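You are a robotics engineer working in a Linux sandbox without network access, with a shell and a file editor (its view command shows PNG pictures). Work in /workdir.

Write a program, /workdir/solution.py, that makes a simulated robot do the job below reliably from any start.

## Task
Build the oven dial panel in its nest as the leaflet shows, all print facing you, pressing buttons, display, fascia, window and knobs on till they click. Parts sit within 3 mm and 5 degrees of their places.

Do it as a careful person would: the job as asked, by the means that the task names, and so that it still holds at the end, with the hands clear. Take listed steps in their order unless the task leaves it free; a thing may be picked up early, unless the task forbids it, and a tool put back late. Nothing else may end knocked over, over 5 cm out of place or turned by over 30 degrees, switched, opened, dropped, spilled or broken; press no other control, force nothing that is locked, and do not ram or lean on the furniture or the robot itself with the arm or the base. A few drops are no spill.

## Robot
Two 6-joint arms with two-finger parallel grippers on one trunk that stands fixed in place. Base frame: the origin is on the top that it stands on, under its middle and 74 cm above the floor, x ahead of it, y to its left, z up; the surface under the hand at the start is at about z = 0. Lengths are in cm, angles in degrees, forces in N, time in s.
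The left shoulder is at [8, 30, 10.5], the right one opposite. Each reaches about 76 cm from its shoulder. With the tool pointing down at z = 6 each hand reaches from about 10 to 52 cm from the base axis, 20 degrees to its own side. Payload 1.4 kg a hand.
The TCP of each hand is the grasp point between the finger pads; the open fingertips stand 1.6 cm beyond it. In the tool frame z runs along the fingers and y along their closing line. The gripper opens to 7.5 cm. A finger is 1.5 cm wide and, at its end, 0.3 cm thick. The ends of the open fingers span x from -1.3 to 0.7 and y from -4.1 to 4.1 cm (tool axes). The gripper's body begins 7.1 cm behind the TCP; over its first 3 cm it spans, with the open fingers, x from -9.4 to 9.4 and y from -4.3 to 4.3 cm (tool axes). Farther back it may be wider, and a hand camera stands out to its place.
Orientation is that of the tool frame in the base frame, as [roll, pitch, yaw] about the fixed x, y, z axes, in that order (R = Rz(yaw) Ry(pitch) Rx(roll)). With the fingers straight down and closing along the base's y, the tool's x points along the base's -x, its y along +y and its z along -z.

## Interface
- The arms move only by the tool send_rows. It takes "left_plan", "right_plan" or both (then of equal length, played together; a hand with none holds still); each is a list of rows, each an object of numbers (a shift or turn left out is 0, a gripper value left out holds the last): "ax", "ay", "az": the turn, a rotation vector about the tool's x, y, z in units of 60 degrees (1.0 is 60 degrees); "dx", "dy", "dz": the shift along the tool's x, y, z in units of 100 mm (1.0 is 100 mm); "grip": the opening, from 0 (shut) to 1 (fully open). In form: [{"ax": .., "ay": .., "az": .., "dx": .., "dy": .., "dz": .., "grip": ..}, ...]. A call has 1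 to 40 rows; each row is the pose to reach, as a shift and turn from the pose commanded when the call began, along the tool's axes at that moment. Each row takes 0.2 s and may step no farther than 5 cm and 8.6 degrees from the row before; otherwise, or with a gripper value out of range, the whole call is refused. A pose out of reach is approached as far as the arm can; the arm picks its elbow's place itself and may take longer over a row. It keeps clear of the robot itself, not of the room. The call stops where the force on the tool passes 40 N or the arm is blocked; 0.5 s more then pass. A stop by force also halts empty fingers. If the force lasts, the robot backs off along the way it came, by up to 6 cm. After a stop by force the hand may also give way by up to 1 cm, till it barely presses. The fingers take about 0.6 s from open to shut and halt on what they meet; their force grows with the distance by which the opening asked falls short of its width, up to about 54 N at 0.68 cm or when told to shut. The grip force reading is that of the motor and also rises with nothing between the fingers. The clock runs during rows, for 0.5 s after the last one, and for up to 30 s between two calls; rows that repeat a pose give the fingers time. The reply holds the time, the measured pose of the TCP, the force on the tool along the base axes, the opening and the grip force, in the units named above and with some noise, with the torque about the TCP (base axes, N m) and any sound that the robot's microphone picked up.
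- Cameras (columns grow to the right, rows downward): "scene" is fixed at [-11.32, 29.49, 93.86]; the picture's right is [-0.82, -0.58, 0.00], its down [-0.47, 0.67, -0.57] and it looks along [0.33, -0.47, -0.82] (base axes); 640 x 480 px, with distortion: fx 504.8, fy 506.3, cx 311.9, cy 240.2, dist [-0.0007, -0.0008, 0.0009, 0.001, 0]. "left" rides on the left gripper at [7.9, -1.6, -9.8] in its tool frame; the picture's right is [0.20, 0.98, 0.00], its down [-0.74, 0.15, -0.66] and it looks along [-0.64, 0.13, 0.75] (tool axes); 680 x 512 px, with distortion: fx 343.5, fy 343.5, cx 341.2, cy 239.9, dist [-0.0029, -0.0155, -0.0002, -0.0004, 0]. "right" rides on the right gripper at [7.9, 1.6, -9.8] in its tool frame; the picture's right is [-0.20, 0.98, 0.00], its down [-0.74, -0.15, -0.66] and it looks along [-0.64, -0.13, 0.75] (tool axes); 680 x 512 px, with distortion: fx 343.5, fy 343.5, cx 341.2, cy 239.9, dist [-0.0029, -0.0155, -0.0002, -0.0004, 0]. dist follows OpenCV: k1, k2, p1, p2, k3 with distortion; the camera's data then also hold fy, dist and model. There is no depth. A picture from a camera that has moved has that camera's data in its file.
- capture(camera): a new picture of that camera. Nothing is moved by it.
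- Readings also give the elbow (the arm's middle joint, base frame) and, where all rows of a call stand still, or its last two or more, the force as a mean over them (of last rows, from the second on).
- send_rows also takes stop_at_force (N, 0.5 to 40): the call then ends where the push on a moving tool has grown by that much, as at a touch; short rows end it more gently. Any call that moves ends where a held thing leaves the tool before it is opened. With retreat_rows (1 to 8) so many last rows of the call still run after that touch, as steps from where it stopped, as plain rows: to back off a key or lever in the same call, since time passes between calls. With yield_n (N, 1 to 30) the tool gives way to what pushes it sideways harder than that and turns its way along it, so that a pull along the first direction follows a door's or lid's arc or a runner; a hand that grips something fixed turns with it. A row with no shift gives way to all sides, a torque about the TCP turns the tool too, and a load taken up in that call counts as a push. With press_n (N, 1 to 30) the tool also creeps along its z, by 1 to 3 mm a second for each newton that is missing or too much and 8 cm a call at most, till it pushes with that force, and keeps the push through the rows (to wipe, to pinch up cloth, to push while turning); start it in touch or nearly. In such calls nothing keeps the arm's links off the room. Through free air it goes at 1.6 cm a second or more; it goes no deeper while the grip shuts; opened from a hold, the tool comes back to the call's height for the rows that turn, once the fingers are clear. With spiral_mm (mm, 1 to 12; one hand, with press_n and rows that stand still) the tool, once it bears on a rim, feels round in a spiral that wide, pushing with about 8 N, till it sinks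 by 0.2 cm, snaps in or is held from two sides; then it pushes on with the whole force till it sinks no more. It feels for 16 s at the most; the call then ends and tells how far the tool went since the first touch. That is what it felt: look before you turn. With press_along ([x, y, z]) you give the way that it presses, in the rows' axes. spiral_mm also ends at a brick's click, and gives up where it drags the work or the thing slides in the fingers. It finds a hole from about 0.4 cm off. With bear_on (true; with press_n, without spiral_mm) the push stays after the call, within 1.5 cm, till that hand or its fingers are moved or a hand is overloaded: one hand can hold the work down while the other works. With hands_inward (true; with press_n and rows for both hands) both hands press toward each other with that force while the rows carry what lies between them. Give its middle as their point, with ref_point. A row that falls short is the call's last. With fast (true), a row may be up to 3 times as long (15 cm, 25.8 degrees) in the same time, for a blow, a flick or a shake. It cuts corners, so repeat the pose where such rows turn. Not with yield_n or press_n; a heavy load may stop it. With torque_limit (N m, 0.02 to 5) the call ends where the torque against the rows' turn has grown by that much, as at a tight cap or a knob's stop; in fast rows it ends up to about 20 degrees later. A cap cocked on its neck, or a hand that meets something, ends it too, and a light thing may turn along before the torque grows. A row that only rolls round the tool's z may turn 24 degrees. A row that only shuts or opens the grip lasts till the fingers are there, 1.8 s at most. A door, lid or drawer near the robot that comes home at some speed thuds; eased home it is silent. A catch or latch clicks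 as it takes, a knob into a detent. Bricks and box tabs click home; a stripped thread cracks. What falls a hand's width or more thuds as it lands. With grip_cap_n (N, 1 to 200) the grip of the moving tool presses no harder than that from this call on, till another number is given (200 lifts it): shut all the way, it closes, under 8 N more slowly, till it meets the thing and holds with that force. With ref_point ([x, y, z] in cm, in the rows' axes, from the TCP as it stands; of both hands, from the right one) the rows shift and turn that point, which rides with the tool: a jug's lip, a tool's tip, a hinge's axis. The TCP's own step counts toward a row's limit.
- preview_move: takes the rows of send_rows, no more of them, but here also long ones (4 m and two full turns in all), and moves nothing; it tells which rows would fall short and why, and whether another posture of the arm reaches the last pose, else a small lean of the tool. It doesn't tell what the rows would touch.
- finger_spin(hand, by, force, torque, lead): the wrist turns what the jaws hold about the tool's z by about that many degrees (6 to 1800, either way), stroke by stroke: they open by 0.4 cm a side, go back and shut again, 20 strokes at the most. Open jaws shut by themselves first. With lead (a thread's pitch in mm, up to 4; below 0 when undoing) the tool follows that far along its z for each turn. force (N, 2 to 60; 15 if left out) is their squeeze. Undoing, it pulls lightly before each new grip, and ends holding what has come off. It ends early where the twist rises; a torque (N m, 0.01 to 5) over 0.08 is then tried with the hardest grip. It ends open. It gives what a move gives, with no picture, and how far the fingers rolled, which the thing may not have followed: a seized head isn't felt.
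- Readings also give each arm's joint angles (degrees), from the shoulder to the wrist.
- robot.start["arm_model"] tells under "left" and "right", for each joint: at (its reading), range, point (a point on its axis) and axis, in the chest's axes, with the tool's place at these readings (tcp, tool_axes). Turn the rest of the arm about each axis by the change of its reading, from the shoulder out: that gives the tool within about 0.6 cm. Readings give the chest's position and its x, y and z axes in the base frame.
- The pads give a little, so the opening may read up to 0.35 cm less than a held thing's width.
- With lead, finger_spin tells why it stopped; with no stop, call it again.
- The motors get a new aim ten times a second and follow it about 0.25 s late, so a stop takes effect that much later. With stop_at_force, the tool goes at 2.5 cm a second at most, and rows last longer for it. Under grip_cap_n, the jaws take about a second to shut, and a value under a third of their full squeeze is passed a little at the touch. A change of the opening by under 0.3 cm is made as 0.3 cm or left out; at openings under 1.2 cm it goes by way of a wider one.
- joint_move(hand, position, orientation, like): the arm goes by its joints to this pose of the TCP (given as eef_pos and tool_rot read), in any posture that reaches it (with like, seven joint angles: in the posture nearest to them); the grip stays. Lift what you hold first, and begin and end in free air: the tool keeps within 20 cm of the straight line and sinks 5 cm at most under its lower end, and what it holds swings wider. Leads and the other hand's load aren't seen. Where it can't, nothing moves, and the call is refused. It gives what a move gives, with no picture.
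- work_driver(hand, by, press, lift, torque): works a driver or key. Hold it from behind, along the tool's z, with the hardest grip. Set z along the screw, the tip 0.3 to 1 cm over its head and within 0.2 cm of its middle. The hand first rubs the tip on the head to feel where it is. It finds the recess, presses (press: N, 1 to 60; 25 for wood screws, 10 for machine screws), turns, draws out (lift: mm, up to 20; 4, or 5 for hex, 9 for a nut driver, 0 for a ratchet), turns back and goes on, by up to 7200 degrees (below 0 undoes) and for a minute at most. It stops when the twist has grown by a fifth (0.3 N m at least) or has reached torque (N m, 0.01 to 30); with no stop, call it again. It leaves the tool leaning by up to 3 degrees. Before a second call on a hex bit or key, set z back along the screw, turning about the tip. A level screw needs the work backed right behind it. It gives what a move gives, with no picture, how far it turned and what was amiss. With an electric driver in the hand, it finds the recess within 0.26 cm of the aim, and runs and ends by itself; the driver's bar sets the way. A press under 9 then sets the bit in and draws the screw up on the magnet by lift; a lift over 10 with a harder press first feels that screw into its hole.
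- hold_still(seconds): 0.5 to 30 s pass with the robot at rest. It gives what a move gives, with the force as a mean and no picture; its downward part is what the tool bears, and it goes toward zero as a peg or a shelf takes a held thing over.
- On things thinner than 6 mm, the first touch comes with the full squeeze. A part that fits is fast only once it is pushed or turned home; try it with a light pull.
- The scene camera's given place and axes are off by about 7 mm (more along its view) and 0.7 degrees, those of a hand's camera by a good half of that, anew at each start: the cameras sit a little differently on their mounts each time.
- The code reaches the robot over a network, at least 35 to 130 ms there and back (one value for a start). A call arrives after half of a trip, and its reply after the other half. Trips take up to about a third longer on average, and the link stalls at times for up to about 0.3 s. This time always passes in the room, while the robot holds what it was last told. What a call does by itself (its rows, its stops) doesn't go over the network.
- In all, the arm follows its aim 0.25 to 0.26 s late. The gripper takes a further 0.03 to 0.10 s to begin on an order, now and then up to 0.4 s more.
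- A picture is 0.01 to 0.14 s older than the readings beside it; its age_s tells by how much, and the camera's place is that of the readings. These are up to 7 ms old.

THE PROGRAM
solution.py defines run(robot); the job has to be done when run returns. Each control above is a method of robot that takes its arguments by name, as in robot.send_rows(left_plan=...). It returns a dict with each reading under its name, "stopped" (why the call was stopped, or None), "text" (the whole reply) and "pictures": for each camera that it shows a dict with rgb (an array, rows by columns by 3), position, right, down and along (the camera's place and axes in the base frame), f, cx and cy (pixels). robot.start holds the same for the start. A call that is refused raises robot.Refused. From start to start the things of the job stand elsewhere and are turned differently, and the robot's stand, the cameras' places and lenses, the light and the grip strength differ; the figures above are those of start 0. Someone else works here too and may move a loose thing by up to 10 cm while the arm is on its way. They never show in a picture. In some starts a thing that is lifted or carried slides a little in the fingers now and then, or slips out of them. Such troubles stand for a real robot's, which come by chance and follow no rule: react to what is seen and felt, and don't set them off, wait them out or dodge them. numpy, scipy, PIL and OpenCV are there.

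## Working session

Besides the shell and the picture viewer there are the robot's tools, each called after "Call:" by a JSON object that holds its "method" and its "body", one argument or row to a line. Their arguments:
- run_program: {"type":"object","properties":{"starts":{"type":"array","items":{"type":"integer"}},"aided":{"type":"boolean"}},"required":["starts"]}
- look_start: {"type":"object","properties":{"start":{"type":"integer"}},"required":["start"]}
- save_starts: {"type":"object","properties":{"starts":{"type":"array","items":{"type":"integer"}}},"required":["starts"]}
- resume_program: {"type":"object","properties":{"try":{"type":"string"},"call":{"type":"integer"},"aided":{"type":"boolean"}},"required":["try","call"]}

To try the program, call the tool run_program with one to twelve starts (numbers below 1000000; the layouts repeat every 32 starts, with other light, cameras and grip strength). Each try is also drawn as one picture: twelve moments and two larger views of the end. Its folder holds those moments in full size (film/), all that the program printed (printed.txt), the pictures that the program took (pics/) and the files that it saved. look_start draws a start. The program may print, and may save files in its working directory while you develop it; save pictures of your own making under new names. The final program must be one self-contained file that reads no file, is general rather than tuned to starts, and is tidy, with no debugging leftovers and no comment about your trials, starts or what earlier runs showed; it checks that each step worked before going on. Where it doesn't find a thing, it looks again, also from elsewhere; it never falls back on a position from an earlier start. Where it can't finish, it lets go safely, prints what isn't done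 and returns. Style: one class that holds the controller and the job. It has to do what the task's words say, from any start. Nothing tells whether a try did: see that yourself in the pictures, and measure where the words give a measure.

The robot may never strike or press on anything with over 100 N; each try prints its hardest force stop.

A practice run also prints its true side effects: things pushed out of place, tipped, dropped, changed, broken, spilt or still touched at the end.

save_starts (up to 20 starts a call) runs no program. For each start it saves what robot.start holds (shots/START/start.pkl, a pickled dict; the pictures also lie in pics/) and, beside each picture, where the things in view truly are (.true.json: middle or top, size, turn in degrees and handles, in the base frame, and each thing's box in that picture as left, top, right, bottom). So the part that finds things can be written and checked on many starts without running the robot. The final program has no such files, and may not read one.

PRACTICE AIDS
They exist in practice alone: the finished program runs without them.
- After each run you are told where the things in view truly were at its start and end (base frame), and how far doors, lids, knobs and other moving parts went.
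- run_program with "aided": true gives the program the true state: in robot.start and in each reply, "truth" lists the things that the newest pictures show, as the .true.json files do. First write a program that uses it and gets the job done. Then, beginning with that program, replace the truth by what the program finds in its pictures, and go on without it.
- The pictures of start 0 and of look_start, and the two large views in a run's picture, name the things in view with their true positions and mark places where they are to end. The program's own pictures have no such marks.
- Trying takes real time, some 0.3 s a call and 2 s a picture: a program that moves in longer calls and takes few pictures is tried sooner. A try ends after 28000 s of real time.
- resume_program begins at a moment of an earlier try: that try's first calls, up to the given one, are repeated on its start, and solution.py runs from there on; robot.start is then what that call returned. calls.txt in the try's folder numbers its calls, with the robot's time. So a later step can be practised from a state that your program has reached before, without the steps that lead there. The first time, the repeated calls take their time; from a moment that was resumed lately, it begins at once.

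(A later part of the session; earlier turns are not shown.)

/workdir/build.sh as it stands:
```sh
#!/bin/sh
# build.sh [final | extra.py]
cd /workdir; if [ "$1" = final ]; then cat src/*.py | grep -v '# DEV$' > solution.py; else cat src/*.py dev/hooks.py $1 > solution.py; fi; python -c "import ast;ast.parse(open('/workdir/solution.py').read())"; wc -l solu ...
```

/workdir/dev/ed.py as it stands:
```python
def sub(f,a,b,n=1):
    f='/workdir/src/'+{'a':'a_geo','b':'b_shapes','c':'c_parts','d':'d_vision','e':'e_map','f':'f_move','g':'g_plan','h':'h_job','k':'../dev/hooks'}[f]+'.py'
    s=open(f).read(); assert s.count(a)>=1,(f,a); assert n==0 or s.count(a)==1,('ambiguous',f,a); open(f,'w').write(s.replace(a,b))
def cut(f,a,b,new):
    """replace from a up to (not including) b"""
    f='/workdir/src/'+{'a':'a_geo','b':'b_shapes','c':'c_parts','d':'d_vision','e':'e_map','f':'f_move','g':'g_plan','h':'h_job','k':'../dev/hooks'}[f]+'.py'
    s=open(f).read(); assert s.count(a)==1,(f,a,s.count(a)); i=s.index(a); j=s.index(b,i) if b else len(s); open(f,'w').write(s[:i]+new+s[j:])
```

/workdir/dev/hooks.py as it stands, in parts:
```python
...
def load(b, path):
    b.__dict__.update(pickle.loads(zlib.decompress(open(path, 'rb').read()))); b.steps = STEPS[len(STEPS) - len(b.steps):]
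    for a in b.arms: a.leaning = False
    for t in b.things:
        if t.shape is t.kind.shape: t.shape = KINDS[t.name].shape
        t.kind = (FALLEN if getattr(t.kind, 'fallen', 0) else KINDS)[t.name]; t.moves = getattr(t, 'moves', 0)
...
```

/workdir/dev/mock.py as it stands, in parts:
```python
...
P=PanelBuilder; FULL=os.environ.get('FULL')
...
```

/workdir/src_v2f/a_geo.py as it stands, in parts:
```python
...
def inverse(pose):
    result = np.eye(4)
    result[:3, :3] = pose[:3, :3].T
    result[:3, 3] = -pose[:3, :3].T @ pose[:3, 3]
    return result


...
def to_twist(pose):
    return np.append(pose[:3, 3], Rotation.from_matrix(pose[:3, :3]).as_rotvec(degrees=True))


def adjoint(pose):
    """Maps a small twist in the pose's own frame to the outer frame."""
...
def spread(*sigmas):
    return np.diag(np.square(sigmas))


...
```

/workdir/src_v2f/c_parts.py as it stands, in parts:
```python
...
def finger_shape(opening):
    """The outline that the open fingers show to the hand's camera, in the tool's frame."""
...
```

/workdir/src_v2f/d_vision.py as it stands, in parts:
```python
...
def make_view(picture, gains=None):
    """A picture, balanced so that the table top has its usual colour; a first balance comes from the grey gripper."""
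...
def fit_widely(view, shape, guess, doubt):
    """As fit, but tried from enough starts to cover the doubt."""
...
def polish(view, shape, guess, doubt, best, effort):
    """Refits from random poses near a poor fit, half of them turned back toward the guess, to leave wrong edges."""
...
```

```bash
cd /workdir && cat src/e_map.py
```

```text
# ---------------------------------------------------------------- the controller and the job

HANDS = ("left", "right")
HOME = np.array([0.0, 25.0, 75.0, 80.0, 0.0, 0.0])
OFFSETS = spread(0.8, 0.8, 1.4, 2.8, 1.6, 2.5)
DRIFT = spread(0.2, 0.3, 0.3, 0.5, 0.35, 0.3)
BACKLASH = np.array([0.19, 0.0, 0.0, 0.1, 0.07, 0.0])  # between a joint's reading and its link
PLAY = np.array([0.29, 0.1, 0.52, 0.44, 0.39, 0.37])  # by which friction holds a joint short of its command
STIFFNESS = np.radians([80.0, 80.0, 80.0, 10.0, 10.0, 10.0])  # N m a degree
TIPS = np.array([0.0, 0.0, 1.2])
SWEEPS = (((8, 72, 85, -26, 90), (-55, -25, 5, 35, 65)), ((8, 72, 85, 26, -90), (-85, -60, -35, -10, 15, 40)),
          ((10, 65, 85, 0, 0), (-80, -55, -30, -5, 20, 45, 70)))
SEARCH = ((0, 0), (0, 0), (0.14, 0), (-0.14, 0), (0, 0.12), (0, -0.12), (0.28, 0), (-0.28, 0),
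          *product((0.17, -0.17), repeat=2))
RUBS = [min(1, i / 10, (33 - i) / 4) * np.array([5.5 * np.cos(i * np.pi / 4), 5.5 * np.sin(i * np.pi / 4),
                                                 0.32 * np.sin(i * 0.55)]) for i in range(1, 33)]
TRIES, PATIENCE = 14, 1500.0  # a step is given up after so many tries or seconds
ROW_KEYS, ROW_UNITS = ("dx", "dy", "dz", "ax", "ay", "az"), (10, 10, 10, 60, 60, 60)
NEARBY = (6, 8, 12, 20, 20, 25)  # postures that differ by less are likely to meet the same obstacle
FIXTURES = [*block(circle(-2, 0, 17, 8), 0, 90, ANY, show="").solids,
            *(block(circle(*at[:2], 12, 8), 0, 16, ANY, show="").solids[0] for at in SHOULDER.values()),
            *(bulk(*at[:2], 8, 21, 0, 0.6).solids[0] for at in SHOULDER.values())]
HAND_BODY = [*bulk(-4.15, 0, 10.5, 9.2, -18, -6.6).solids, *bulk(5, 0, 10, 8, -13, -8.3).solids]
WRIST_POINTS = [*product((4, 9.8), (-3, 3), (-10.4, -4.4)), *product((-3.5, 3.5), (-3.5, 3.5), (3,))]
FOREARM_POINTS = [(x, y, z) for x in (5, 11, 17) for y in (-3, 3) for z in (3, 9)]
LOW_THINGS = bulk(0, 0, 400, 400, -9, 2.0).solids  # what may lie anywhere on the table


def sag(q):
    """By how much the arm's weight bends it at the shoulder, more than at home."""
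    return np.array([0, 0.65 * (np.sin(np.radians(q[1])) - np.sin(np.radians(HOME[1]))), 0, 0, 0, 0])


def cheapest(options):
    return min(filter(None, options), key=lambda option: option.cost, default=None)


class Hitch(Exception):
    """Something didn't go as planned."""


class PanelBuilder:
    """Finds the parts, keeps track of them and of the arms' true places, and builds the panel.

    One Kalman filter holds the pose of each thing and the errors of each arm's readings: offsets of
    the joints, a drift of them that changes with the posture, and a shift of the whole arm.
    """

    def __init__(self, robot):
        self.robot, self.reply = robot, robot.start
        self.things = [Record(name=name, kind=kind, shape=kind.shape, pose=None, seat=None, last=None, moves=0)
                       for name, kind in KINDS.items() for _ in range(kind.count)]
        for i, thing in enumerate(self.things):
            thing.slot = slice(30 + 6 * i, 36 + 6 * i)
        self.named = {thing.name: thing for thing in self.things}
        self.nest, self.board = self.named["nest"], self.named["board"]
        self.nest.seat = np.eye(4)
        self.steps, self.snapped, self.refuted = list(STEPS), False, []
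        self.doubt = np.zeros((self.things[-1].slot.stop,) * 2)
        self.arms = [self.make_arm(hand, 15 * i) for i, hand in enumerate(HANDS)]

    def make_arm(self, hand, first):
        aim, picture = read_tool(self.reply, hand), self.reply["pictures"][hand]
        q, mount = joints_for(hand, aim), inverse(aim) @ read_camera(picture)
        arm = Record(hand=hand, aim=aim, command=q, joints=q, links=q, seen_at=q, slack=np.zeros((2, 6)),
                     given_mount=mount, mount=mount, gains=make_view(picture).gains, errors=np.zeros(15),
                     slot=slice(first, first + 15), drift=slice(first + 6, first + 12),
                     opening=self.reply[hand + "_gripper_width"], grip=1.0, held=None, parked=True, adrift=False,
                     leaning=False, barred=[])
        # The errors nearly cancel at the tool's home.
        mix = np.eye(15)
        mix[12:, :6] = -(adjoint(shift(*-tool_pose(hand, HOME)[:3, 3])) @ joint_twists(joint_frames(hand, HOME)))[:3]
        self.doubt[arm.slot, arm.slot] = mix @ block_diag(OFFSETS, DRIFT, spread(0.4, 0.4, 0.4)) @ mix.T
        arm.surprise = mix @ block_diag(OFFSETS / 8, DRIFT, spread(0.3, 0.3, 0.3)) @ mix.T
        return arm

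    @staticmethod
    def mishap(thing, what):
        """A hitch after which a part may lie anyhow."""
        thing.kind = FALLEN[thing.name]
        return Hitch(what % thing.name)

    # ------------------------------------------------------------ knowing where things are

    def known(self, *but):
        return [thing for thing in self.things if thing.pose is not None and all(thing is not other for other in but)]

    def loose(self, *but):
        return [thing for thing in self.known(*but) if thing.kind.grips and thing.seat is None]

    @staticmethod
    def frames(arm, links):
        """The true frames of the joints and the tool at these readings."""
        base, true = shift(*arm.errors[12:]), links + sag(links) + arm.errors[:6] + arm.errors[6:12]
        return [base @ frame for frame in joint_frames(arm.hand, true)]

    def tool(self, arm, links=None):
        return self.frames(arm, arm.links if links is None else links)[-1]

    @staticmethod
    def links_for(arm, pose, margin=3.0):
        """The readings at which the tool truly has this pose, or None if it is out of reach."""
        true = joints_for(arm.hand, shift(*-arm.errors[12:]) @ pose)
        q = true - arm.errors[:6] - arm.errors[6:12]
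        q -= sag(q - sag(q))
        within = (np.minimum(q, true) > JOINT_LOW + margin) & (q < JOINT_HIGH - margin)
        return q if within.all() else None

    def camera(self, shot):
        return self.tool(shot.arm, shot.links) @ shot.arm.mount

    @staticmethod
    def make_shot(arm, picture):
        joints = joints_for(arm.hand, read_camera(picture) @ inverse(arm.given_mount))
        view = make_view(picture, arm.gains)
        arm.gains = view.gains
        cover_gripper(view, arm.hand, arm.mount, arm.opening)
        return Record(arm=arm, view=view, links=np.clip(arm.links, joints - BACKLASH, joints + BACKLASH))

    @staticmethod
    def find_mount(arm, picture):
        """Measures where the camera truly sits, from the outline of the open fingers."""
        guess = inverse(arm.given_mount)
        lever = adjoint(arm.given_mount)
        result = fit_widely(make_view(picture, arm.gains), finger_shape(arm.opening), guess,
                            lever @ spread(0.22, 0.22, 0.42, 0.3, 0.3, 0.3) @ lever.T)
        if result.share > 0.25:
            arm.mount = inverse(result.pose)
        arm.mount_share = result.share  # DEV

    def attend(self, shot):
        """Lets the arm's drift change with the posture of this shot."""
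        arm = shot.arm
        keep = np.exp(-np.linalg.norm(shot.links - arm.seen_at) / 40)
        arm.seen_at = shot.links
        arm.errors[6:12] *= keep
        self.doubt[arm.drift] *= keep
        self.doubt[:, arm.drift] *= keep
        self.doubt[arm.drift, arm.drift] += (1 - keep ** 2) * DRIFT

    def relation(self, arm, links, thing):
        """How the filter's errors move a thing relative to the hand, in the thing's frame."""
        slope = np.zeros((6, len(self.doubt)))
        slope[:, thing.slot] = np.eye(6)
        twists = joint_twists(self.frames(arm, links))
        slope[:, arm.slot] = -np.hstack([twists, twists, np.eye(6, 3)])
        return adjoint(inverse(thing.pose)) @ slope

    def expect(self, shot, thing):
        slope = self.relation(shot.arm, shot.links, thing)
        doubt = slope @ self.doubt @ slope.T + spread(0.015, 0.015, 0.03, 0.2, 0.1, 0.05)
        return Record(pose=inverse(self.camera(shot)) @ thing.pose, slope=slope, doubt=doubt)

    def learn(self, expected, result):
        """Updates the filter with a fit. The samples of a fit err together, so they count for less."""
        prior, information = np.linalg.inv(expected.doubt), result.information / 4
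        pull = (prior + result.information) @ to_twist(inverse(expected.pose) @ result.pose) / 4
        after = np.linalg.inv(prior + information)
        gain = self.doubt @ expected.slope.T @ prior
        step = gain @ after @ pull
        self.doubt -= gain @ (expected.doubt - after) @ gain.T
        self.doubt = (self.doubt + self.doubt.T) / 2
        for arm in self.arms:
            arm.errors += step[arm.slot]
        for thing in self.known():
            thing.pose = thing.pose @ to_pose(adjoint(inverse(thing.pose)) @ step[thing.slot])

    def put(self, thing, pose, doubt, base=None):
        """Starts a thing's record afresh; its doubt is counted from its base, if it has one."""
        self.doubt[thing.slot] = self.doubt[base.slot] if base else 0
        self.doubt[:, thing.slot] = self.doubt[:, base.slot] if base else 0
        thing.pose = pose
        self.loosen(thing, doubt)

    def loosen(self, thing, doubt):
        self.doubt[thing.slot, thing.slot] += adjoint(thing.pose) @ doubt @ adjoint(thing.pose).T

    def view_for(self, shot, thing):
        """A shot's view less the loose parts that may hide a thing."""
        view, eye = shot.view, inverse(self.camera(shot))
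        for other in self.loose(thing):
            if thing.name in GROUND + other.kind.lies_on or thing.seat is not None:
                view = blanked(view, other.kind, eye @ other.pose)
        return view

    def measure(self, shot, thing):
        """Fits a thing where it is expected. True if it is there, False if not, None if it can't be seen."""
        arm, view, expected = shot.arm, self.view_for(shot, thing), self.expect(shot, thing)
        result = fit_well(view, thing.shape, expected.pose, expected.doubt)
        if thing is self.nest and 0 < result.share < 0.6:  # the filter may be too sure of the arm
            slope = expected.slope[:, arm.slot]
            other = fit_well(view, thing.shape, expected.pose, expected.doubt + slope @ arm.surprise @ slope.T)
            if other.share > 0.5 and other.count > max(1.3 * result.count, 150):
                self.doubt[arm.slot, arm.slot] += arm.surprise
                expected, result = self.expect(shot, thing), other
                self.surprised(shot, other)  # DEV
        thing.result = result  # DEV
        if result.samples < 25:
            return None
        if result.share < (0.28 if thing.kind.round else 0.42):
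            return False
        self.learn(expected, result)
        return True

    @staticmethod
    def lookalikes(kind, anyhow):
        """Turns that leave a thing's outline much as it is; if it may lie anyhow, also those that upset it."""
        turns = [np.eye(4)]
        for upset in kind.upsets if anyhow else ():
            rolls = kind.round and abs(upset[2, 2]) < 0.5
            turns += [turn(Z, yaw) @ shift(*-upset[:3, 3]) @ upset for yaw in range(0, 360, 30 if rolls else 360)]
        middle, yaws = shift(z=kind.low / 2), (0, 180) if kind.keyed else (0,)
        return [middle @ turned @ inverse(middle) @ turn(Z, yaw) for turned, yaw in product(turns, yaws)]

    def seek(self, shot, thing, pose, wide, effort, anyhow=False):
        """Fits a thing within about `wide` of a pose, whichever way round. The filter stays as it is."""
        kind, view, camera, tasks = thing.kind, self.view_for(shot, thing), self.camera(shot), []
        for turned, leans in product(self.lookalikes(kind, anyhow), sorted({kind.leans, KINDS[thing.name].leans})):
            trial = Record(pose=pose @ turned, slot=thing.slot)
            slope = self.relation(shot.arm, shot.links, trial)[:, :30]
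            slope[:2] = 0
            up = np.append(unit((camera - trial.pose)[:3, 3]) @ trial.pose[:3, :3] if kind.fallen else Z, np.zeros(3))
            lever = adjoint(inverse(trial.pose) @ shift(*trial.pose[:3, 3]) @ turn(Z, yaw_of(trial.pose)))
            yaw = 0.1 if kind.round and abs(trial.pose[2, 2]) > 0.5 else 4.0 if kind.length > 10 else 10.0
            doubt = (lever @ spread(wide * (1.5 if kind.length > 10 else 1.0), wide, 0.01, *leans, yaw) @ lever.T
                     + np.outer(up, up) * kind.raised[1] ** 2 + slope @ self.doubt[:30, :30] @ slope.T)
            task = view, thing.shape, inverse(camera) @ trial.pose, doubt
            fits = [fit_widely(view, thing.shape, task[2] @ turn(X, lean), task[3])
                    for lean in ((0, -22, 22) if thing.name == "display" else (0,))]
            tasks.append((*task, max(fits, key=lambda f: f.merit)))

        def appeal(result):
            found = camera @ result.pose
            if kind.fallen:  # with its print out of view, it is taken to point the way it was thought to
                return result.merit * (1 + 0.05 * found[:3, 0] @ pose[:3, 0])
            slant = 0.6 * (thing.name == "display")  # its pins make it lean toward its lower edge
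            return result.merit * (1 + slant * min(0, found[2, 1]))

        tasks.sort(key=lambda task: -appeal(task[-1]))
        return max((polish(*task, effort) for task in tasks[:4]), key=appeal)

    def ground(self, x, y):
        """The height of what a part would stand on at this place."""
        heights = np.arange(0.025, 6, 0.05)
        solids = self.obstacles(self.named["leaflet"], *self.loose()).solids
        inside = distances(np.column_stack([np.tile([x, y], (len(heights), 1)), heights]), solids) < 0
        return heights[inside].max(initial=-0.025) + 0.025

    def accept(self, shot, thing, result):
        """Enters a fit as the thing's new place: flat on the ground if that fits as well."""
        kind, pose = thing.kind, self.camera(shot) @ result.pose
        level, stance = settled(kind, pose)
        lever, yaw = adjoint(inverse(stance)), 0.1 if kind.round and abs(stance[2, 2]) > 0.5 else 40
        flat = self.ground(*level[:2, 3]) if kind.length < 10 else 0.0, 0.03, np.divide(kind.leans, 15)
        askew = kind.fallen and not kind.round and sorted(apply(pose, box_corners(kind))[:, 2])[3] > flat[0] + 0.8
        lies = [flat] if kind.flat and not askew else []
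        if kind.lies_on:
            lies.append((*kind.raised, kind.leans))
        for height, rise, leans in lies:
            self.put(thing, shift(z=height) @ level @ stance, lever @ spread(20, 20, rise, *leans, yaw) @ lever.T)
            expected = self.expect(shot, thing)
            task = self.view_for(shot, thing), thing.shape, expected.pose, expected.doubt
            again = polish(*task, fit(*task, (6, 4, 3), result.pose), 50)
            if again.merit > (0.4 if kind.round else 0.72) * result.merit:
                break
        self.learn(expected, again)

    def spots(self, shots, kind):
        """The likeliest places of a kind of thing by its colours: not on known things, but those it may lie on."""
        found = []
        for shot in shots:
            free, eye = np.ones_like(shot.view.free), inverse(self.camera(shot))
            for other in self.known():
                corners = np.maximum(apply(other.pose, box_corners(other.kind)), [-999, -999, 0])
                cover(shot.view, free, apply(eye, corners), 0, 2 * (other.name in kind.lies_on))
            found += [(*one, shot) for one in spot(shot.view, self.camera(shot), kind, free * shot.view.free)]
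        return sorted(found, key=lambda one: -one[0])[:12]

    def trust(self, thing, pose):
        """Less for each time that a thing turned out not to be at this place."""
        return 0.4 ** sum(name == thing.name and np.hypot(*(at - pose[:2, 3])) < 1.5 for name, at in self.refuted)

    def likenesses(self, thing, shots, wary):
        """Ranked fits of a thing in single shots. If wary, one from afar has to be good to be sure."""
        kind, finds = thing.kind, []
        for looks in [kind, altered(kind, **kind.askew)] if kind.askew else [kind]:
            for colour, pose, shot in self.spots(shots, looks):
                far, trust = np.linalg.norm((self.camera(shot) - pose)[:3, 3]) > 27, self.trust(thing, pose)
                faint = kind.length > 10 or thing.name == "knob" and not far
                bar = (0.12 if faint else 0.17) * (1.7 if wary and far else 1.0)
                if all(colour * trust * 0.8 / bar > other.rank for other in finds):
                    result = self.seek(shot, thing, pose, 0.3 + kind.length / 20, 30 if far else 100, kind.fallen)
                    at = apply(self.camera(shot), result.pose[:3, 3])
                    new = all(np.hypot(*(other.pose[:3, 3] - at)[:2]) > 0.9 for other in self.loose()
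                              if other.name == thing.name)
                    score = new * colour * result.share ** 2 / bar
                    finds.append(Record(sure=score > 1 and not (far and kind.fallen), rank=score * trust, shot=shot,
                                        result=result, at=pose[:3, 3]))
                    finds[-1].colour, finds[-1].share = colour, result.share  # DEV
        return finds

    def agreements(self, thing, shots):
        """Fits of a long part that has fallen, ranked by how well all the shots bear them out."""
        finds, loose = [], np.linalg.inv(spread(2, 2, 2, 15, 15, 15))
        views = [self.view_for(shot, thing) for shot in shots]
        for _, pose, shot in self.spots(shots, thing.kind)[:9]:
            result = self.seek(shot, thing, pose, 1.6, 30, True)
            for _ in range(2):
                pose = self.camera(shot) @ result.pose
                doubt = np.linalg.inv(result.information / 4 + loose) + spread(0.3, 0.3, 0.3, 1, 1, 1)
                fits = [fit(view, thing.shape, inverse(self.camera(other)) @ pose, doubt, (8, 5, 3))
                        for view, other in zip(views, shots)]
                result, shot = max(zip(fits, shots), key=lambda pair: pair[0].merit)
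            count, samples, merit = np.sum([(one.count, one.samples, one.merit) for one in fits], 0)
            finds.append(Record(sure=count > 0.45 * samples, rank=merit * self.trust(thing, pose), shot=shot,
                                result=result, at=pose[:3, 3]))
            finds[-1].colour, finds[-1].share = merit / 100, count / max(samples, 1)  # DEV
        return finds

    def find(self, thing, shots, wary=False):
        """Searches shots for a thing whose place is unknown, and returns hints of where it may be."""
        jointly = thing.kind.fallen and thing.kind.length > 10
        finds = self.agreements(thing, shots) if jointly else self.likenesses(thing, shots, wary)
        finds.sort(key=lambda find: -find.rank)
        thing.best = Record(colour=finds[0].colour, share=finds[0].share) if finds else Record(colour=0, share=0)  # DEV
        self.finds = finds  # DEV
        if finds and finds[0].sure:
            self.attend(finds[0].shot)
            self.accept(finds[0].shot, thing, finds[0].result)
            for shot in shots:
                if shot is not finds[0].shot:
                    self.attend(shot)
                    self.measure(shot, thing)
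        return [find.at for i, find in enumerate(finds)
                if all(np.linalg.norm(find.at - other.at) > 5 for other in finds[:i])]

    def find_leaflet(self, thing, shots):
        """Searches for the leaflet by its lower part: paper inside its edges, the table outside."""
        kind, lean = thing.kind, turn(X, 60)
        rim = [((x, 0), (0, -1)) for x in np.linspace(-17, 17, 12)]
        rim += [((side * kind.length / 2, y), (side, 0)) for side in (-1, 1) for y in (1, 3, 5, 7)]
        offsets = np.array([-2.2, -1.2, -0.4, 0.4, 1.2, 2.2])
        points = np.array([(*(np.array(at) + offset * np.array(out)), 0) for at, out in rim for offset in offsets])
        points = np.maximum(apply(lean, points), [-999, -999, 0])
        poses = np.array([shift(x, y) @ turn(Z, yaw) for x in np.arange(14, 32) + self.nest.pose[0, 3] - 4
                          for y in np.arange(-15, 15.1, 1.2) + self.nest.pose[1, 3] for yaw in range(-108, -71, 3)])
        points, scores = points @ poses[:, :3, :3].transpose(0, 2, 1) + poses[:, None, :3, 3], 0
        for shot in shots:
            tones = tone(shot.view.rgb)
            paper = np.float32((likeness(tones, kind.colours) - likeness(tones, [TABLE])) * shot.view.free)
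            seen = sample(paper, project(shot.view, apply(inverse(self.camera(shot)), points)))
            scores = scores - seen @ np.sign(np.tile(offsets, len(rim)))
        thing.best = Record(colour=scores.max() / 100, share=0)  # DEV
        if scores.max() > 20:
            self.put(thing, poses[scores.argmax()] @ lean @ shift(y=kind.width / 2), np.zeros((6, 6)))
```

```bash
cd /workdir && grep -n "find_mount" src/*.py dev/hooks.py && grep -n "def fit_widely" -A48 src/d_vision.py && grep -n "def run_job\|def build\|def survey\|def park" -A28 src/h_job.py src/g_plan.py src/f_move.py | head -190
```

```text
src/e_map.py:123:    def find_mount(arm, picture):
src/h_job.py:251:            self.find_mount(arm, self.robot.start["pictures"][arm.hand])
dev/hooks.py:71:wrap('find_mount', None, lambda self, r, c, arm, p: LOGF and log('mount s%.2f' % arm.mount_share)); wrap('seek', None, lambda self, r, *a, **k: setattr(self, 'sought', (r.share, r.count))); wrap('accept', None, a_accept); wrap('survey', b_survey, a_survey); wrap('take', b_take, a_take); wrap('settle', lambda self, *a: self.calls, a_settle)
dev/hooks.py:101:        b = c.b = PanelBuilder.__new__(PanelBuilder); b.robot = c; load(b, RESUME); b.find_mount = lambda *a: 1; c.start = dict(pictures=dict(left=0, right=0))
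118:def fit_widely(view, shape, guess, doubt):
119-    """As fit, but tried from enough starts to cover the doubt."""
120-    points = visible_edges(shape, inverse(guess)[:3, 3]).points
121-    pixels = project(view, apply(guess, points))
122-    shown = sample(view.free, pixels[None], cv2.INTER_NEAREST)[0] > 0 if len(points) else []
123-    if np.sum(shown) < 4:
124-        return fit(view, shape, guess, doubt)
125-    root = np.linalg.cholesky(doubt)
126-    moves = [(project(view, apply(guess @ to_pose(0.01 * twist), points)) - pixels)[shown].ravel() for twist in root.T]
127-    ways, sizes, _ = np.linalg.svd(np.nan_to_num(moves) / (0.01 * np.sqrt(np.sum(shown))), full_matrices=False)
128-    steps = [np.arange(-n, n + 1) * 14 / max(size, 1.0)
129-             for size, most in zip(sizes, (4, 3, 1)) for n in [min(most, int(size / 6))]]
130-    starts = [guess @ to_pose(root @ ways[:, :3] @ step) for step in product(*steps)]
131-    if len(starts) > 3:
132-        starts = [guess, *sorted(starts, key=lambda start: -fit(view, shape, guess, doubt, (10,), start).merit)[:3]]
133-    reaches = (12, 6, 3) if sizes[0] > 2.5 else (7, 4, 3)
134-    return max((fit(view, shape, guess, doubt, reaches, start) for start in starts), key=lambda f: f.merit)
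135-
136-
137-def polish(view, shape, guess, doubt, best, effort):
138-    """Refits from random poses near a poor fit, half of them turned back toward the guess, to leave wrong edges."""
139-    chance, prior = np.random.default_rng(0), np.linalg.inv(doubt)
140-    for tries, (pixels, back) in enumerate(cycle(product((3, 6, 12), (0, 1)))):
141-        if best.share < 0.2 or tries >= effort * (0.8 - best.share):
142-            return best
143-        slope = slopes(view, best.found, best.pose)
144-        leverage = slope.T @ slope / len(slope)
145-        if pixels < 3 * np.sqrt(np.trace(leverage @ doubt)):
146-            twist = np.linalg.cholesky(np.linalg.inv(prior + 3 * leverage / pixels ** 2)) @ chance.normal(size=6)
147-            twist[2:] += back * chance.uniform() * to_twist(inverse(best.pose) @ guess)[2:]
148-            other = fit(view, shape, guess, doubt, (pixels + 1, 3), best.pose @ to_pose(twist))
149-            best = other if other.merit > 1.04 * best.merit else best
150-
151-
152-def fit_well(view, shape, guess, doubt):
153-    return polish(view, shape, guess, doubt, fit_widely(view, shape, guess, doubt), 80)
154-
155-
156-def box_corners(kind, margin=0.0):
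157-    x, y = kind.length / 2 + margin, kind.width / 2 + margin
158-    return np.array(list(product((-x, x), (-y, y), (kind.low, kind.high))))
159-
160-
161-def likeness(tones, colours):
162-    """How near tones come to one of the colours; hue counts more than saturation."""
163-    best = 0.0
164-    for light, *chroma in tone(colours):
165-        (red, blue), strength = unit(np.add(chroma, 1e-4)), np.hypot(*chroma)
166-        scales = [[1 / 0.15, 0, 0], np.divide([0, red, blue], 0.16 + 0.17 * strength), np.divide([0, -blue, red], 0.16)]
src/h_job.py:248:    def build(self):
src/h_job.py-249-        """Works through the leaflet's steps. After a hitch it surveys the table anew and goes on from what it finds."""
src/h_job.py-250-        for arm in self.arms:
src/h_job.py-251-            self.find_mount(arm, self.robot.start["pictures"][arm.hand])
src/h_job.py-252-        troubles = Hitch, self.robot.Refused, np.linalg.LinAlgError
src/h_job.py-253-        lost, reason = True, None
src/h_job.py-254-        for left in reversed(range(len(self.steps))):
src/h_job.py-255-            tries, deadline = 0, self.reply["clock"] + PATIENCE
src/h_job.py-256-            while len(self.steps) > left and tries < TRIES and self.reply["clock"] < deadline:
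src/h_job.py-257-                tries += 1
src/h_job.py-258-                try:
src/h_job.py-259-                    if lost:
src/h_job.py-260-                        self.survey()
src/h_job.py-261-                    lost = False
src/h_job.py-262-                    self.advance()
src/h_job.py-263-                except troubles as hitch:
src/h_job.py-264-                    lost, reason = True, hitch
src/h_job.py-265-                    self.hitched(hitch)  # DEV
src/h_job.py-266-            if len(self.steps) > left:
src/h_job.py-267-                break
src/h_job.py-268-        for _ in range(3):
src/h_job.py-269-            try:
src/h_job.py-270-                self.clear_hands()
src/h_job.py-271-            except troubles:
src/h_job.py-272-                continue
src/h_job.py-273-        if self.steps:
src/h_job.py-274-            print("Not fitted: %s (%s)." % (", ".join(step.name for step in self.steps), reason))
src/h_job.py-275-
src/h_job.py-276-
--
src/g_plan.py:79:    def survey(self):
src/g_plan.py-80-        """Finds afresh all that isn't in the panel, looking from more places while something is missing."""
src/g_plan.py-81-        shots = []
src/g_plan.py-82-        for sweep in SWEEPS:
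src/g_plan.py-83-            self.clear_hands()
src/g_plan.py-84-            shots += self.sweep(*sweep)
src/g_plan.py-85-            if sweep is SWEEPS[0]:
src/g_plan.py-86-                for thing in self.known(self.named["leaflet"]):
src/g_plan.py-87-                    if thing.seat is None:
src/g_plan.py-88-                        thing.last, thing.pose = thing.pose[:3, 3], None
src/g_plan.py-89-                for shot in shots if self.nest.pose is not None else ():
src/g_plan.py-90-                    self.attend(shot)
src/g_plan.py-91-                    self.measure(shot, self.nest)
src/g_plan.py-92-            self.search(shots, sweep is not SWEEPS[-1])
src/g_plan.py-93-            if len(self.known()) == len(self.things):
src/g_plan.py-94-                return
src/g_plan.py-95-
src/g_plan.py-96-    # ------------------------------------------------------------ choosing how to take and place a part
src/g_plan.py-97-
src/g_plan.py-98-    def seat_of(self, step):
src/g_plan.py-99-        """Where a step's part belongs. The fascia has to fit both the plate and the board's buttons."""
src/g_plan.py-100-        board = self.nest.pose if self.board.seat is None else self.board.pose @ inverse(self.board.seat)
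src/g_plan.py-101-        share = 1.0 if step.base == "board" else 0.5 if step.name == "fascia" else 0.0
src/g_plan.py-102-        return self.nest.pose @ to_pose(share * to_twist(inverse(self.nest.pose) @ board)) @ step.seat
src/g_plan.py-103-
src/g_plan.py-104-    def hover_height(self, thing, step):
src/g_plan.py-105-        """How far above its seat a part is clear of the panel."""
src/g_plan.py-106-        top = max(other.seat[2, 3] + other.kind.high for other in self.things if other.seat is not None)
src/g_plan.py-107-        over = top + 1.0 - step.seat[2, 3] - thing.kind.low if thing.kind.length > 10 else 0
--
src/f_move.py:240:    def park(self, arm):
src/f_move.py-241-        side = 1 if arm.hand == "left" else -1
src/f_move.py-242-        others = [other for other in self.arms if other is not arm]
src/f_move.py-243-        was, others[0].parked = others[0].parked, True
src/f_move.py-244-        self.travel(arm, np.array([40.0 * side, -10, 88, 85, 0, 0]))
src/f_move.py-245-        arm.parked, others[0].parked = True, was
```

Call:
{"method": "save_starts", "body": {
  "starts": [1000,1001,1002,1003,1004,1005,1006,1007,1008,1009,1010,1011,1012,1013,1014,1015,1016,1017,1018,1019]
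}}

```text
shots/1000: start.pkl, pics/000_scene.true.json, pics/000_right.true.json, pics/000_left.true.json
shots/1001: start.pkl, pics/000_scene.true.json, pics/000_right.true.json, pics/000_left.true.json
shots/1002: start.pkl, pics/000_scene.true.json, pics/000_right.true.json, pics/000_left.true.json
shots/1003: start.pkl, pics/000_scene.true.json, pics/000_right.true.json, pics/000_left.true.json
shots/1004: start.pkl, pics/000_scene.true.json, pics/000_right.true.json, pics/000_left.true.json
shots/1005: start.pkl, pics/000_scene.true.json, pics/000_right.true.json, pics/000_left.true.json
shots/1006: start.pkl, pics/000_scene.true.json, pics/000_right.true.json, pics/000_left.true.json
shots/1007: start.pkl, pics/000_scene.true.json, pics/000_right.true.json, pics/000_left.true.json
shots/1008: start.pkl, pics/000_scene.true.json, pics/000_right.true.json, pics/000_left.true.json
shots/1009: start.pkl, pics/000_scene.true.json, pics/000_right.true.json, pics/000_left.true.json
shots/1010: start.pkl, pics/000_scene.true.json, pics/000_right.true.json, pics/000_left.true.json
shots/1011: start.pkl, pics/000_scene.true.json, pics/000_right.true.json, pics/000_left.true.json
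shots/1012: start.pkl, pics/000_scene.true.json, pics/000_right.true.json, pics/000_left.true.json
shots/1013: start.pkl, pics/000_scene.true.json, pics/000_right.true.json, pics/000_left.true.json
shots/1014: start.pkl, pics/000_scene.true.json, pics/000_right.true.json, pics/000_left.true.json
shots/1015: start.pkl, pics/000_scene.true.json, pics/000_right.true.json, pics/000_left.true.json
shots/1016: start.pkl, pics/000_scene.true.json, pics/000_right.true.json, pics/000_left.true.json
shots/1017: start.pkl, pics/000_scene.true.json, pics/000_right.true.json, pics/000_left.true.json
shots/1018: start.pkl, pics/000_scene.true.json, pics/000_right.true.json, pics/000_left.true.json
shots/1019: start.pkl, pics/000_scene.true.json, pics/000_right.true.json, pics/000_left.true.json
```

```bash
cd /workdir && ls shots | tr '\n' ' '; ls runs/035_start149 runs/035_start149/pics | head -30; cat dev/dbg.py | head -30; nproc; grep -n "def clear_hands" -A22 src/*.py | head -40; grep -n "def sweep" -A22 src/*.py
```

```text
0 1 10 1000 1001 1002 1003 1004 1005 1006 1007 1008 1009 1010 1011 1012 1013 1014 1015 1016 1017 1018 1019 11 12 13 14 149 15 16 17 18 19 2 20 21 22 23 24 25 26 27 28 29 3 30 31 39 4 40 41 42 43 44 45 46 47 48 49 5 50 51 52 53 54 55 57 58 59 6 7 8 9 runs/035_start149:
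calls.txt
ctl.pkl
film
film.png
log.txt
pics
printed.txt
rec.pkl
solution.py
state143.pkl
state201.pkl
state259.pkl
state26.pkl
state85.pkl

runs/035_start149/pics:
000_left.json
000_left.png
000_right.json
000_right.png
000_scene.json
000_scene.png
003_left.json
003_left.png
005_left.json
005_left.png
007_left.json
007_left.png
010_left.json
"""helpers to replay shots of a run with the state before them"""
import sys,os,glob
exec(open('/workdir/dev/mock.py').read().split("if __name__")[0])
_c=open('/workdir/dev/core.py').read(); exec(_c[_c.index('def draw'):_c.index('def diff')])
LOGF=open('pre.txt','w')
def at(run,i):
    """builder in the last saved state before shot i, and that shot"""
    R=pickle.load(open(f'/workdir/runs/{run}/rec.pkl','rb')); r=R[i]
    call=max(c for c in (int(f.split('state')[1][:-4]) for f in glob.glob(f'/workdir/runs/{run}/state*')) if c<r["call"])
    b=P.__new__(P); load(b,f'/workdir/runs/{run}/state{call}.pkl')
    for t in b.things:
        if t.kind.grips and t.seat is None or t.name in('tray','rest'): t.shape=t.kind.shape
    return b,R
def shot_of(b,R,i):
    r=R[i]; arm=b.arms[r['hand']=='right']; arm.links=r['links']; arm.opening=r['opening']; p=dict(r['meta'],rgb=cv2.imdecode(r['jpg'],1)); r0=next(x for x in R if x['hand']==r['hand']); arm.gains=make_view(dict(r0['meta'],rgb=cv2.imdecode(r0['jpg'],1))).gains
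    s=b.make_shot(arm,p); b.attend(s); return s
2
src/h_job.py:243:    def clear_hands(self):
src/h_job.py-244-        for arm in self.arms:
src/h_job.py-245-            if not arm.parked:
src/h_job.py-246-                self.withdraw(arm)
src/h_job.py-247-
src/h_job.py-248-    def build(self):
src/h_job.py-249-        """Works through the leaflet's steps. After a hitch it surveys the table anew and goes on from what it finds."""
src/h_job.py-250-        for arm in self.arms:
src/h_job.py-251-            self.find_mount(arm, self.robot.start["pictures"][arm.hand])
src/h_job.py-252-        troubles = Hitch, self.robot.Refused, np.linalg.LinAlgError
src/h_job.py-253-        lost, reason = True, None
src/h_job.py-254-        for left in reversed(range(len(self.steps))):
src/h_job.py-255-            tries, deadline = 0, self.reply["clock"] + PATIENCE
src/h_job.py-256-            while len(self.steps) > left and tries < TRIES and self.reply["clock"] < deadline:
src/h_job.py-257-                tries += 1
src/h_job.py-258-                try:
src/h_job.py-259-                    if lost:
src/h_job.py-260-                        self.survey()
src/h_job.py-261-                    lost = False
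src/h_job.py-262-                    self.advance()
src/h_job.py-263-                except troubles as hitch:
src/h_job.py-264-                    lost, reason = True, hitch
src/h_job.py-265-                    self.hitched(hitch)  # DEV
src/g_plan.py:33:    def sweep(self, posture, azimuths):
src/g_plan.py-34-        """Pictures of the table from high above, with each arm in turn."""
src/g_plan.py-35-        shots = []
src/g_plan.py-36-        for arm in self.arms:
src/g_plan.py-37-            side = np.array([1, 1, 1, 1, 1, 1] if arm.hand == "right" else [-1, 1, 1, 1, -1, -1])
src/g_plan.py-38-            for azimuth in azimuths:
src/g_plan.py-39-                goal = side * [azimuth, *posture]
src/g_plan.py-40-                arm.parked = False
src/g_plan.py-41-                self.send(arm, self.along([arm.command, goal, goal, goal]), 0.0)
src/g_plan.py-42-                shots.append(self.shoot(arm))
src/g_plan.py-43-            self.park(arm)
src/g_plan.py-44-        return shots
src/g_plan.py-45-
src/g_plan.py-46-    def look_closer(self, point, backs):
src/g_plan.py-47-        """A picture of a place on the table from one of these distances, or None if no arm gets there."""
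src/g_plan.py-48-        obstacles, points = self.obstacles(), self.hand_points(0.0)
src/g_plan.py-49-        for arm in sorted(self.arms, key=lambda arm: np.linalg.norm(SHOULDER[arm.hand] - point)):
src/g_plan.py-50-            azimuth = yaw_of(np.outer(point - SHOULDER[arm.hand], X))
src/g_plan.py-51-            for lean, roll, back in product((0, 15, 30, 45), (90, -90, 0), backs):
src/g_plan.py-52-                pose = shift(*point) @ turn(Z, azimuth) @ turn(Y, -lean) @ turn(Z, roll) @ DOWN @ shift(z=-back)
src/g_plan.py-53-                links = self.links_for(arm, pose)
src/g_plan.py-54-                if links is not None and self.clearance(arm, links, points, obstacles) > 3:
src/g_plan.py-55-                    self.travel(arm, links, 0.0)
```

```bash
cd /workdir && cat > /tmp/t4.py <<'E'
exec(open('/workdir/dev/dbg.py').read())
import json,glob,sys
from PIL import Image
def pic(d,h):
    m=json.load(open(f'{d}/pics/000_{h}.json')); m['rgb']=np.array(Image.open(f'{d}/pics/000_{h}.png').convert('RGB')); return m
print(json.load(open('/workdir/runs/035_start149/pics/000_left.json')).keys())
S0=pickle.load(open('/workdir/shots/149/start.pkl','rb')); b0=P(Record(start=S0))
print(S0['pictures']['left'].keys())
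dirs=sorted(glob.glob('/workdir/shots/*'))
seen=set(); rows=[]
for d in dirs+sorted(glob.glob('/workdir/runs/0[23]*_start*')):
    n=d.split('start')[-1].split('/')[-1]
    if n in seen or not os.path.exists(d+'/pics/000_left.png'): continue
    if 'runs' in d and d.split('/')[-1][:3] in ('025','026','027','033','030'): continue
    seen.add(n)
    for arm in b0.arms:
        p=pic(d,arm.hand)
        guess=inverse(arm.given_mount); lever=adjoint(arm.given_mount); D=lever@spread(0.22,0.22,0.42,0.3,0.3,0.3)@lever.T; v=make_view(p); sh=finger_shape(arm.opening)
        t=time.time(); r0=fit_widely(v,sh,guess,D); r1=polish(v,sh,guess,D,r0,80); r2=polish(v,sh,guess,D,r0,400)
        dd=lambda a,b:np.linalg.norm((inverse(a.pose)-inverse(b.pose))[:3,3])
        rows.append((r0.share,r1.share,r2.share,dd(r0,r2),dd(r1,r2),n,arm.hand,to_twist(guess@inverse(r2.pose))[:3],time.time()-t))
rows.sort(key=lambda r:r[0])
for r in rows[:14]+[r for r in rows[14:] if r[3]>0.03]: print('%.2f %.2f %.2f  d %.2f %.2f'%r[:5],r[5],r[6],np.round(r[7],2),'%.1f'%r[8])
print(len(rows),np.std([r[7] for r in rows],0),np.abs([r[7] for r in rows]).max(0))
E
cd dev && export OMP_NUM_THREADS=1 OPENBLAS_NUM_THREADS=1 && time python /tmp/t4.py
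```

```text
dict_keys(['position', 'right', 'down', 'along', 'f', 'cx', 'cy', 'fy', 'dist', 'model', 'age_s'])
dict_keys(['position', 'right', 'down', 'along', 'f', 'cx', 'cy', 'fy', 'dist', 'model', 'age_s', 'rgb'])
0.40 0.73 0.73  d 1.92 0.00 149 right [-0.14 -0.27 -0.99] 0.3
0.48 0.76 0.76  d 0.40 0.00 53 right [ 0.35 -0.07  0.79] 0.1
0.67 0.67 0.67  d 0.00 0.00 47 right [-0.19  0.19 -0.44] 0.3
0.69 0.69 0.69  d 0.00 0.00 1007 right [ 0.02 -0.32 -0.22] 0.3
0.69 0.69 0.69  d 0.00 0.00 79 right [ 0.    0.37 -0.66] 0.3
0.69 0.69 0.69  d 0.00 0.00 116 right [-0.06 -0.08 -0.19] 0.3
0.69 0.69 0.69  d 0.00 0.00 52 right [-0.12  0.21 -0.53] 0.3
0.69 0.69 0.69  d 0.00 0.00 97 right [-0.01  0.3   0.96] 0.3
0.69 0.69 0.69  d 0.00 0.00 148 right [-0.02  0.29  0.03] 0.3
0.70 0.70 0.70  d 0.00 0.00 101 right [ 0.41 -0.26 -0.32] 0.3
0.70 0.70 0.70  d 0.00 0.00 84 right [-0.24 -0.01 -0.06] 0.3
0.71 0.71 0.71  d 0.00 0.00 143 right [-0.39  0.12  0.19] 0.3
0.71 0.71 0.71  d 0.00 0.00 129 right [-0.69  0.09  0.81] 0.3
0.71 0.71 0.71  d 0.00 0.00 29 right [-0.15 -0.26 -0.02] 0.2
310 [0.23 0.24 0.45] [0.69 0.8  1.18]
real	0m28.668s
user	0m27.457s
sys	0m0.260s
```

```bash
cd /workdir/dev && cat > /tmp/e1.py <<'E'
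from ed import *
sub('e','''        guess = inverse(arm.given_mount)
        lever = adjoint(arm.given_mount)
        result = fit_widely(make_view(picture, arm.gains), finger_shape(arm.opening), guess,
                            lever @ spread(0.22, 0.22, 0.42, 0.3, 0.3, 0.3) @ lever.T)
''','''        lever = adjoint(arm.given_mount)
        doubt = lever @ spread(0.22, 0.22, 0.42, 0.3, 0.3, 0.3) @ lever.T
        task = make_view(picture, arm.gains), finger_shape(arm.opening), inverse(arm.given_mount), doubt
        result = polish(*task, fit_widely(*task), 400)
''')
E
python - <<E
exec(open('/tmp/e1.py').read())
E
cd .. && ./build.sh && grep -n "def find_mount" -A11 solution.py && ./build.sh final && python dev/unused.py; awk 'length>120' src/*.py; wc -l solution.py; grep -n "DEV\|open(\|pickle\|print(" solution.py; python -c "import ast;ast.parse(open('solution.py').read())"; rm -rf src_v2g; cp -r src src_v2g
```

```text
1975 solution.py
888:    def find_mount(arm, picture):
889-        """Measures where the camera truly sits, from the outline of the open fingers."""
890-        lever = adjoint(arm.given_mount)
891-        doubt = lever @ spread(0.22, 0.22, 0.42, 0.3, 0.3, 0.3) @ lever.T
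892-        task = make_view(picture, arm.gains), finger_shape(arm.opening), inverse(arm.given_mount), doubt
893-        result = polish(*task, fit_widely(*task), 400)
894-        if result.share > 0.25:
895-            arm.mount = inverse(result.pose)
896-        arm.mount_share = result.share  # DEV
897-
898-    def attend(self, shot):
899-        """Lets the arm's drift change with the posture of this shot."""
1850 solution.py
once: ['SimpleNamespace', 'numpy', 'full_matrices', 'borderType', '__init__', 'initial', 'orientation', 'like', 'rcond', 'run']
fields never read: set() set()
long []
1850 solution.py
1846:            print("Not fitted: %s (%s)." % (", ".join(step.name for step in self.steps), reason))
```

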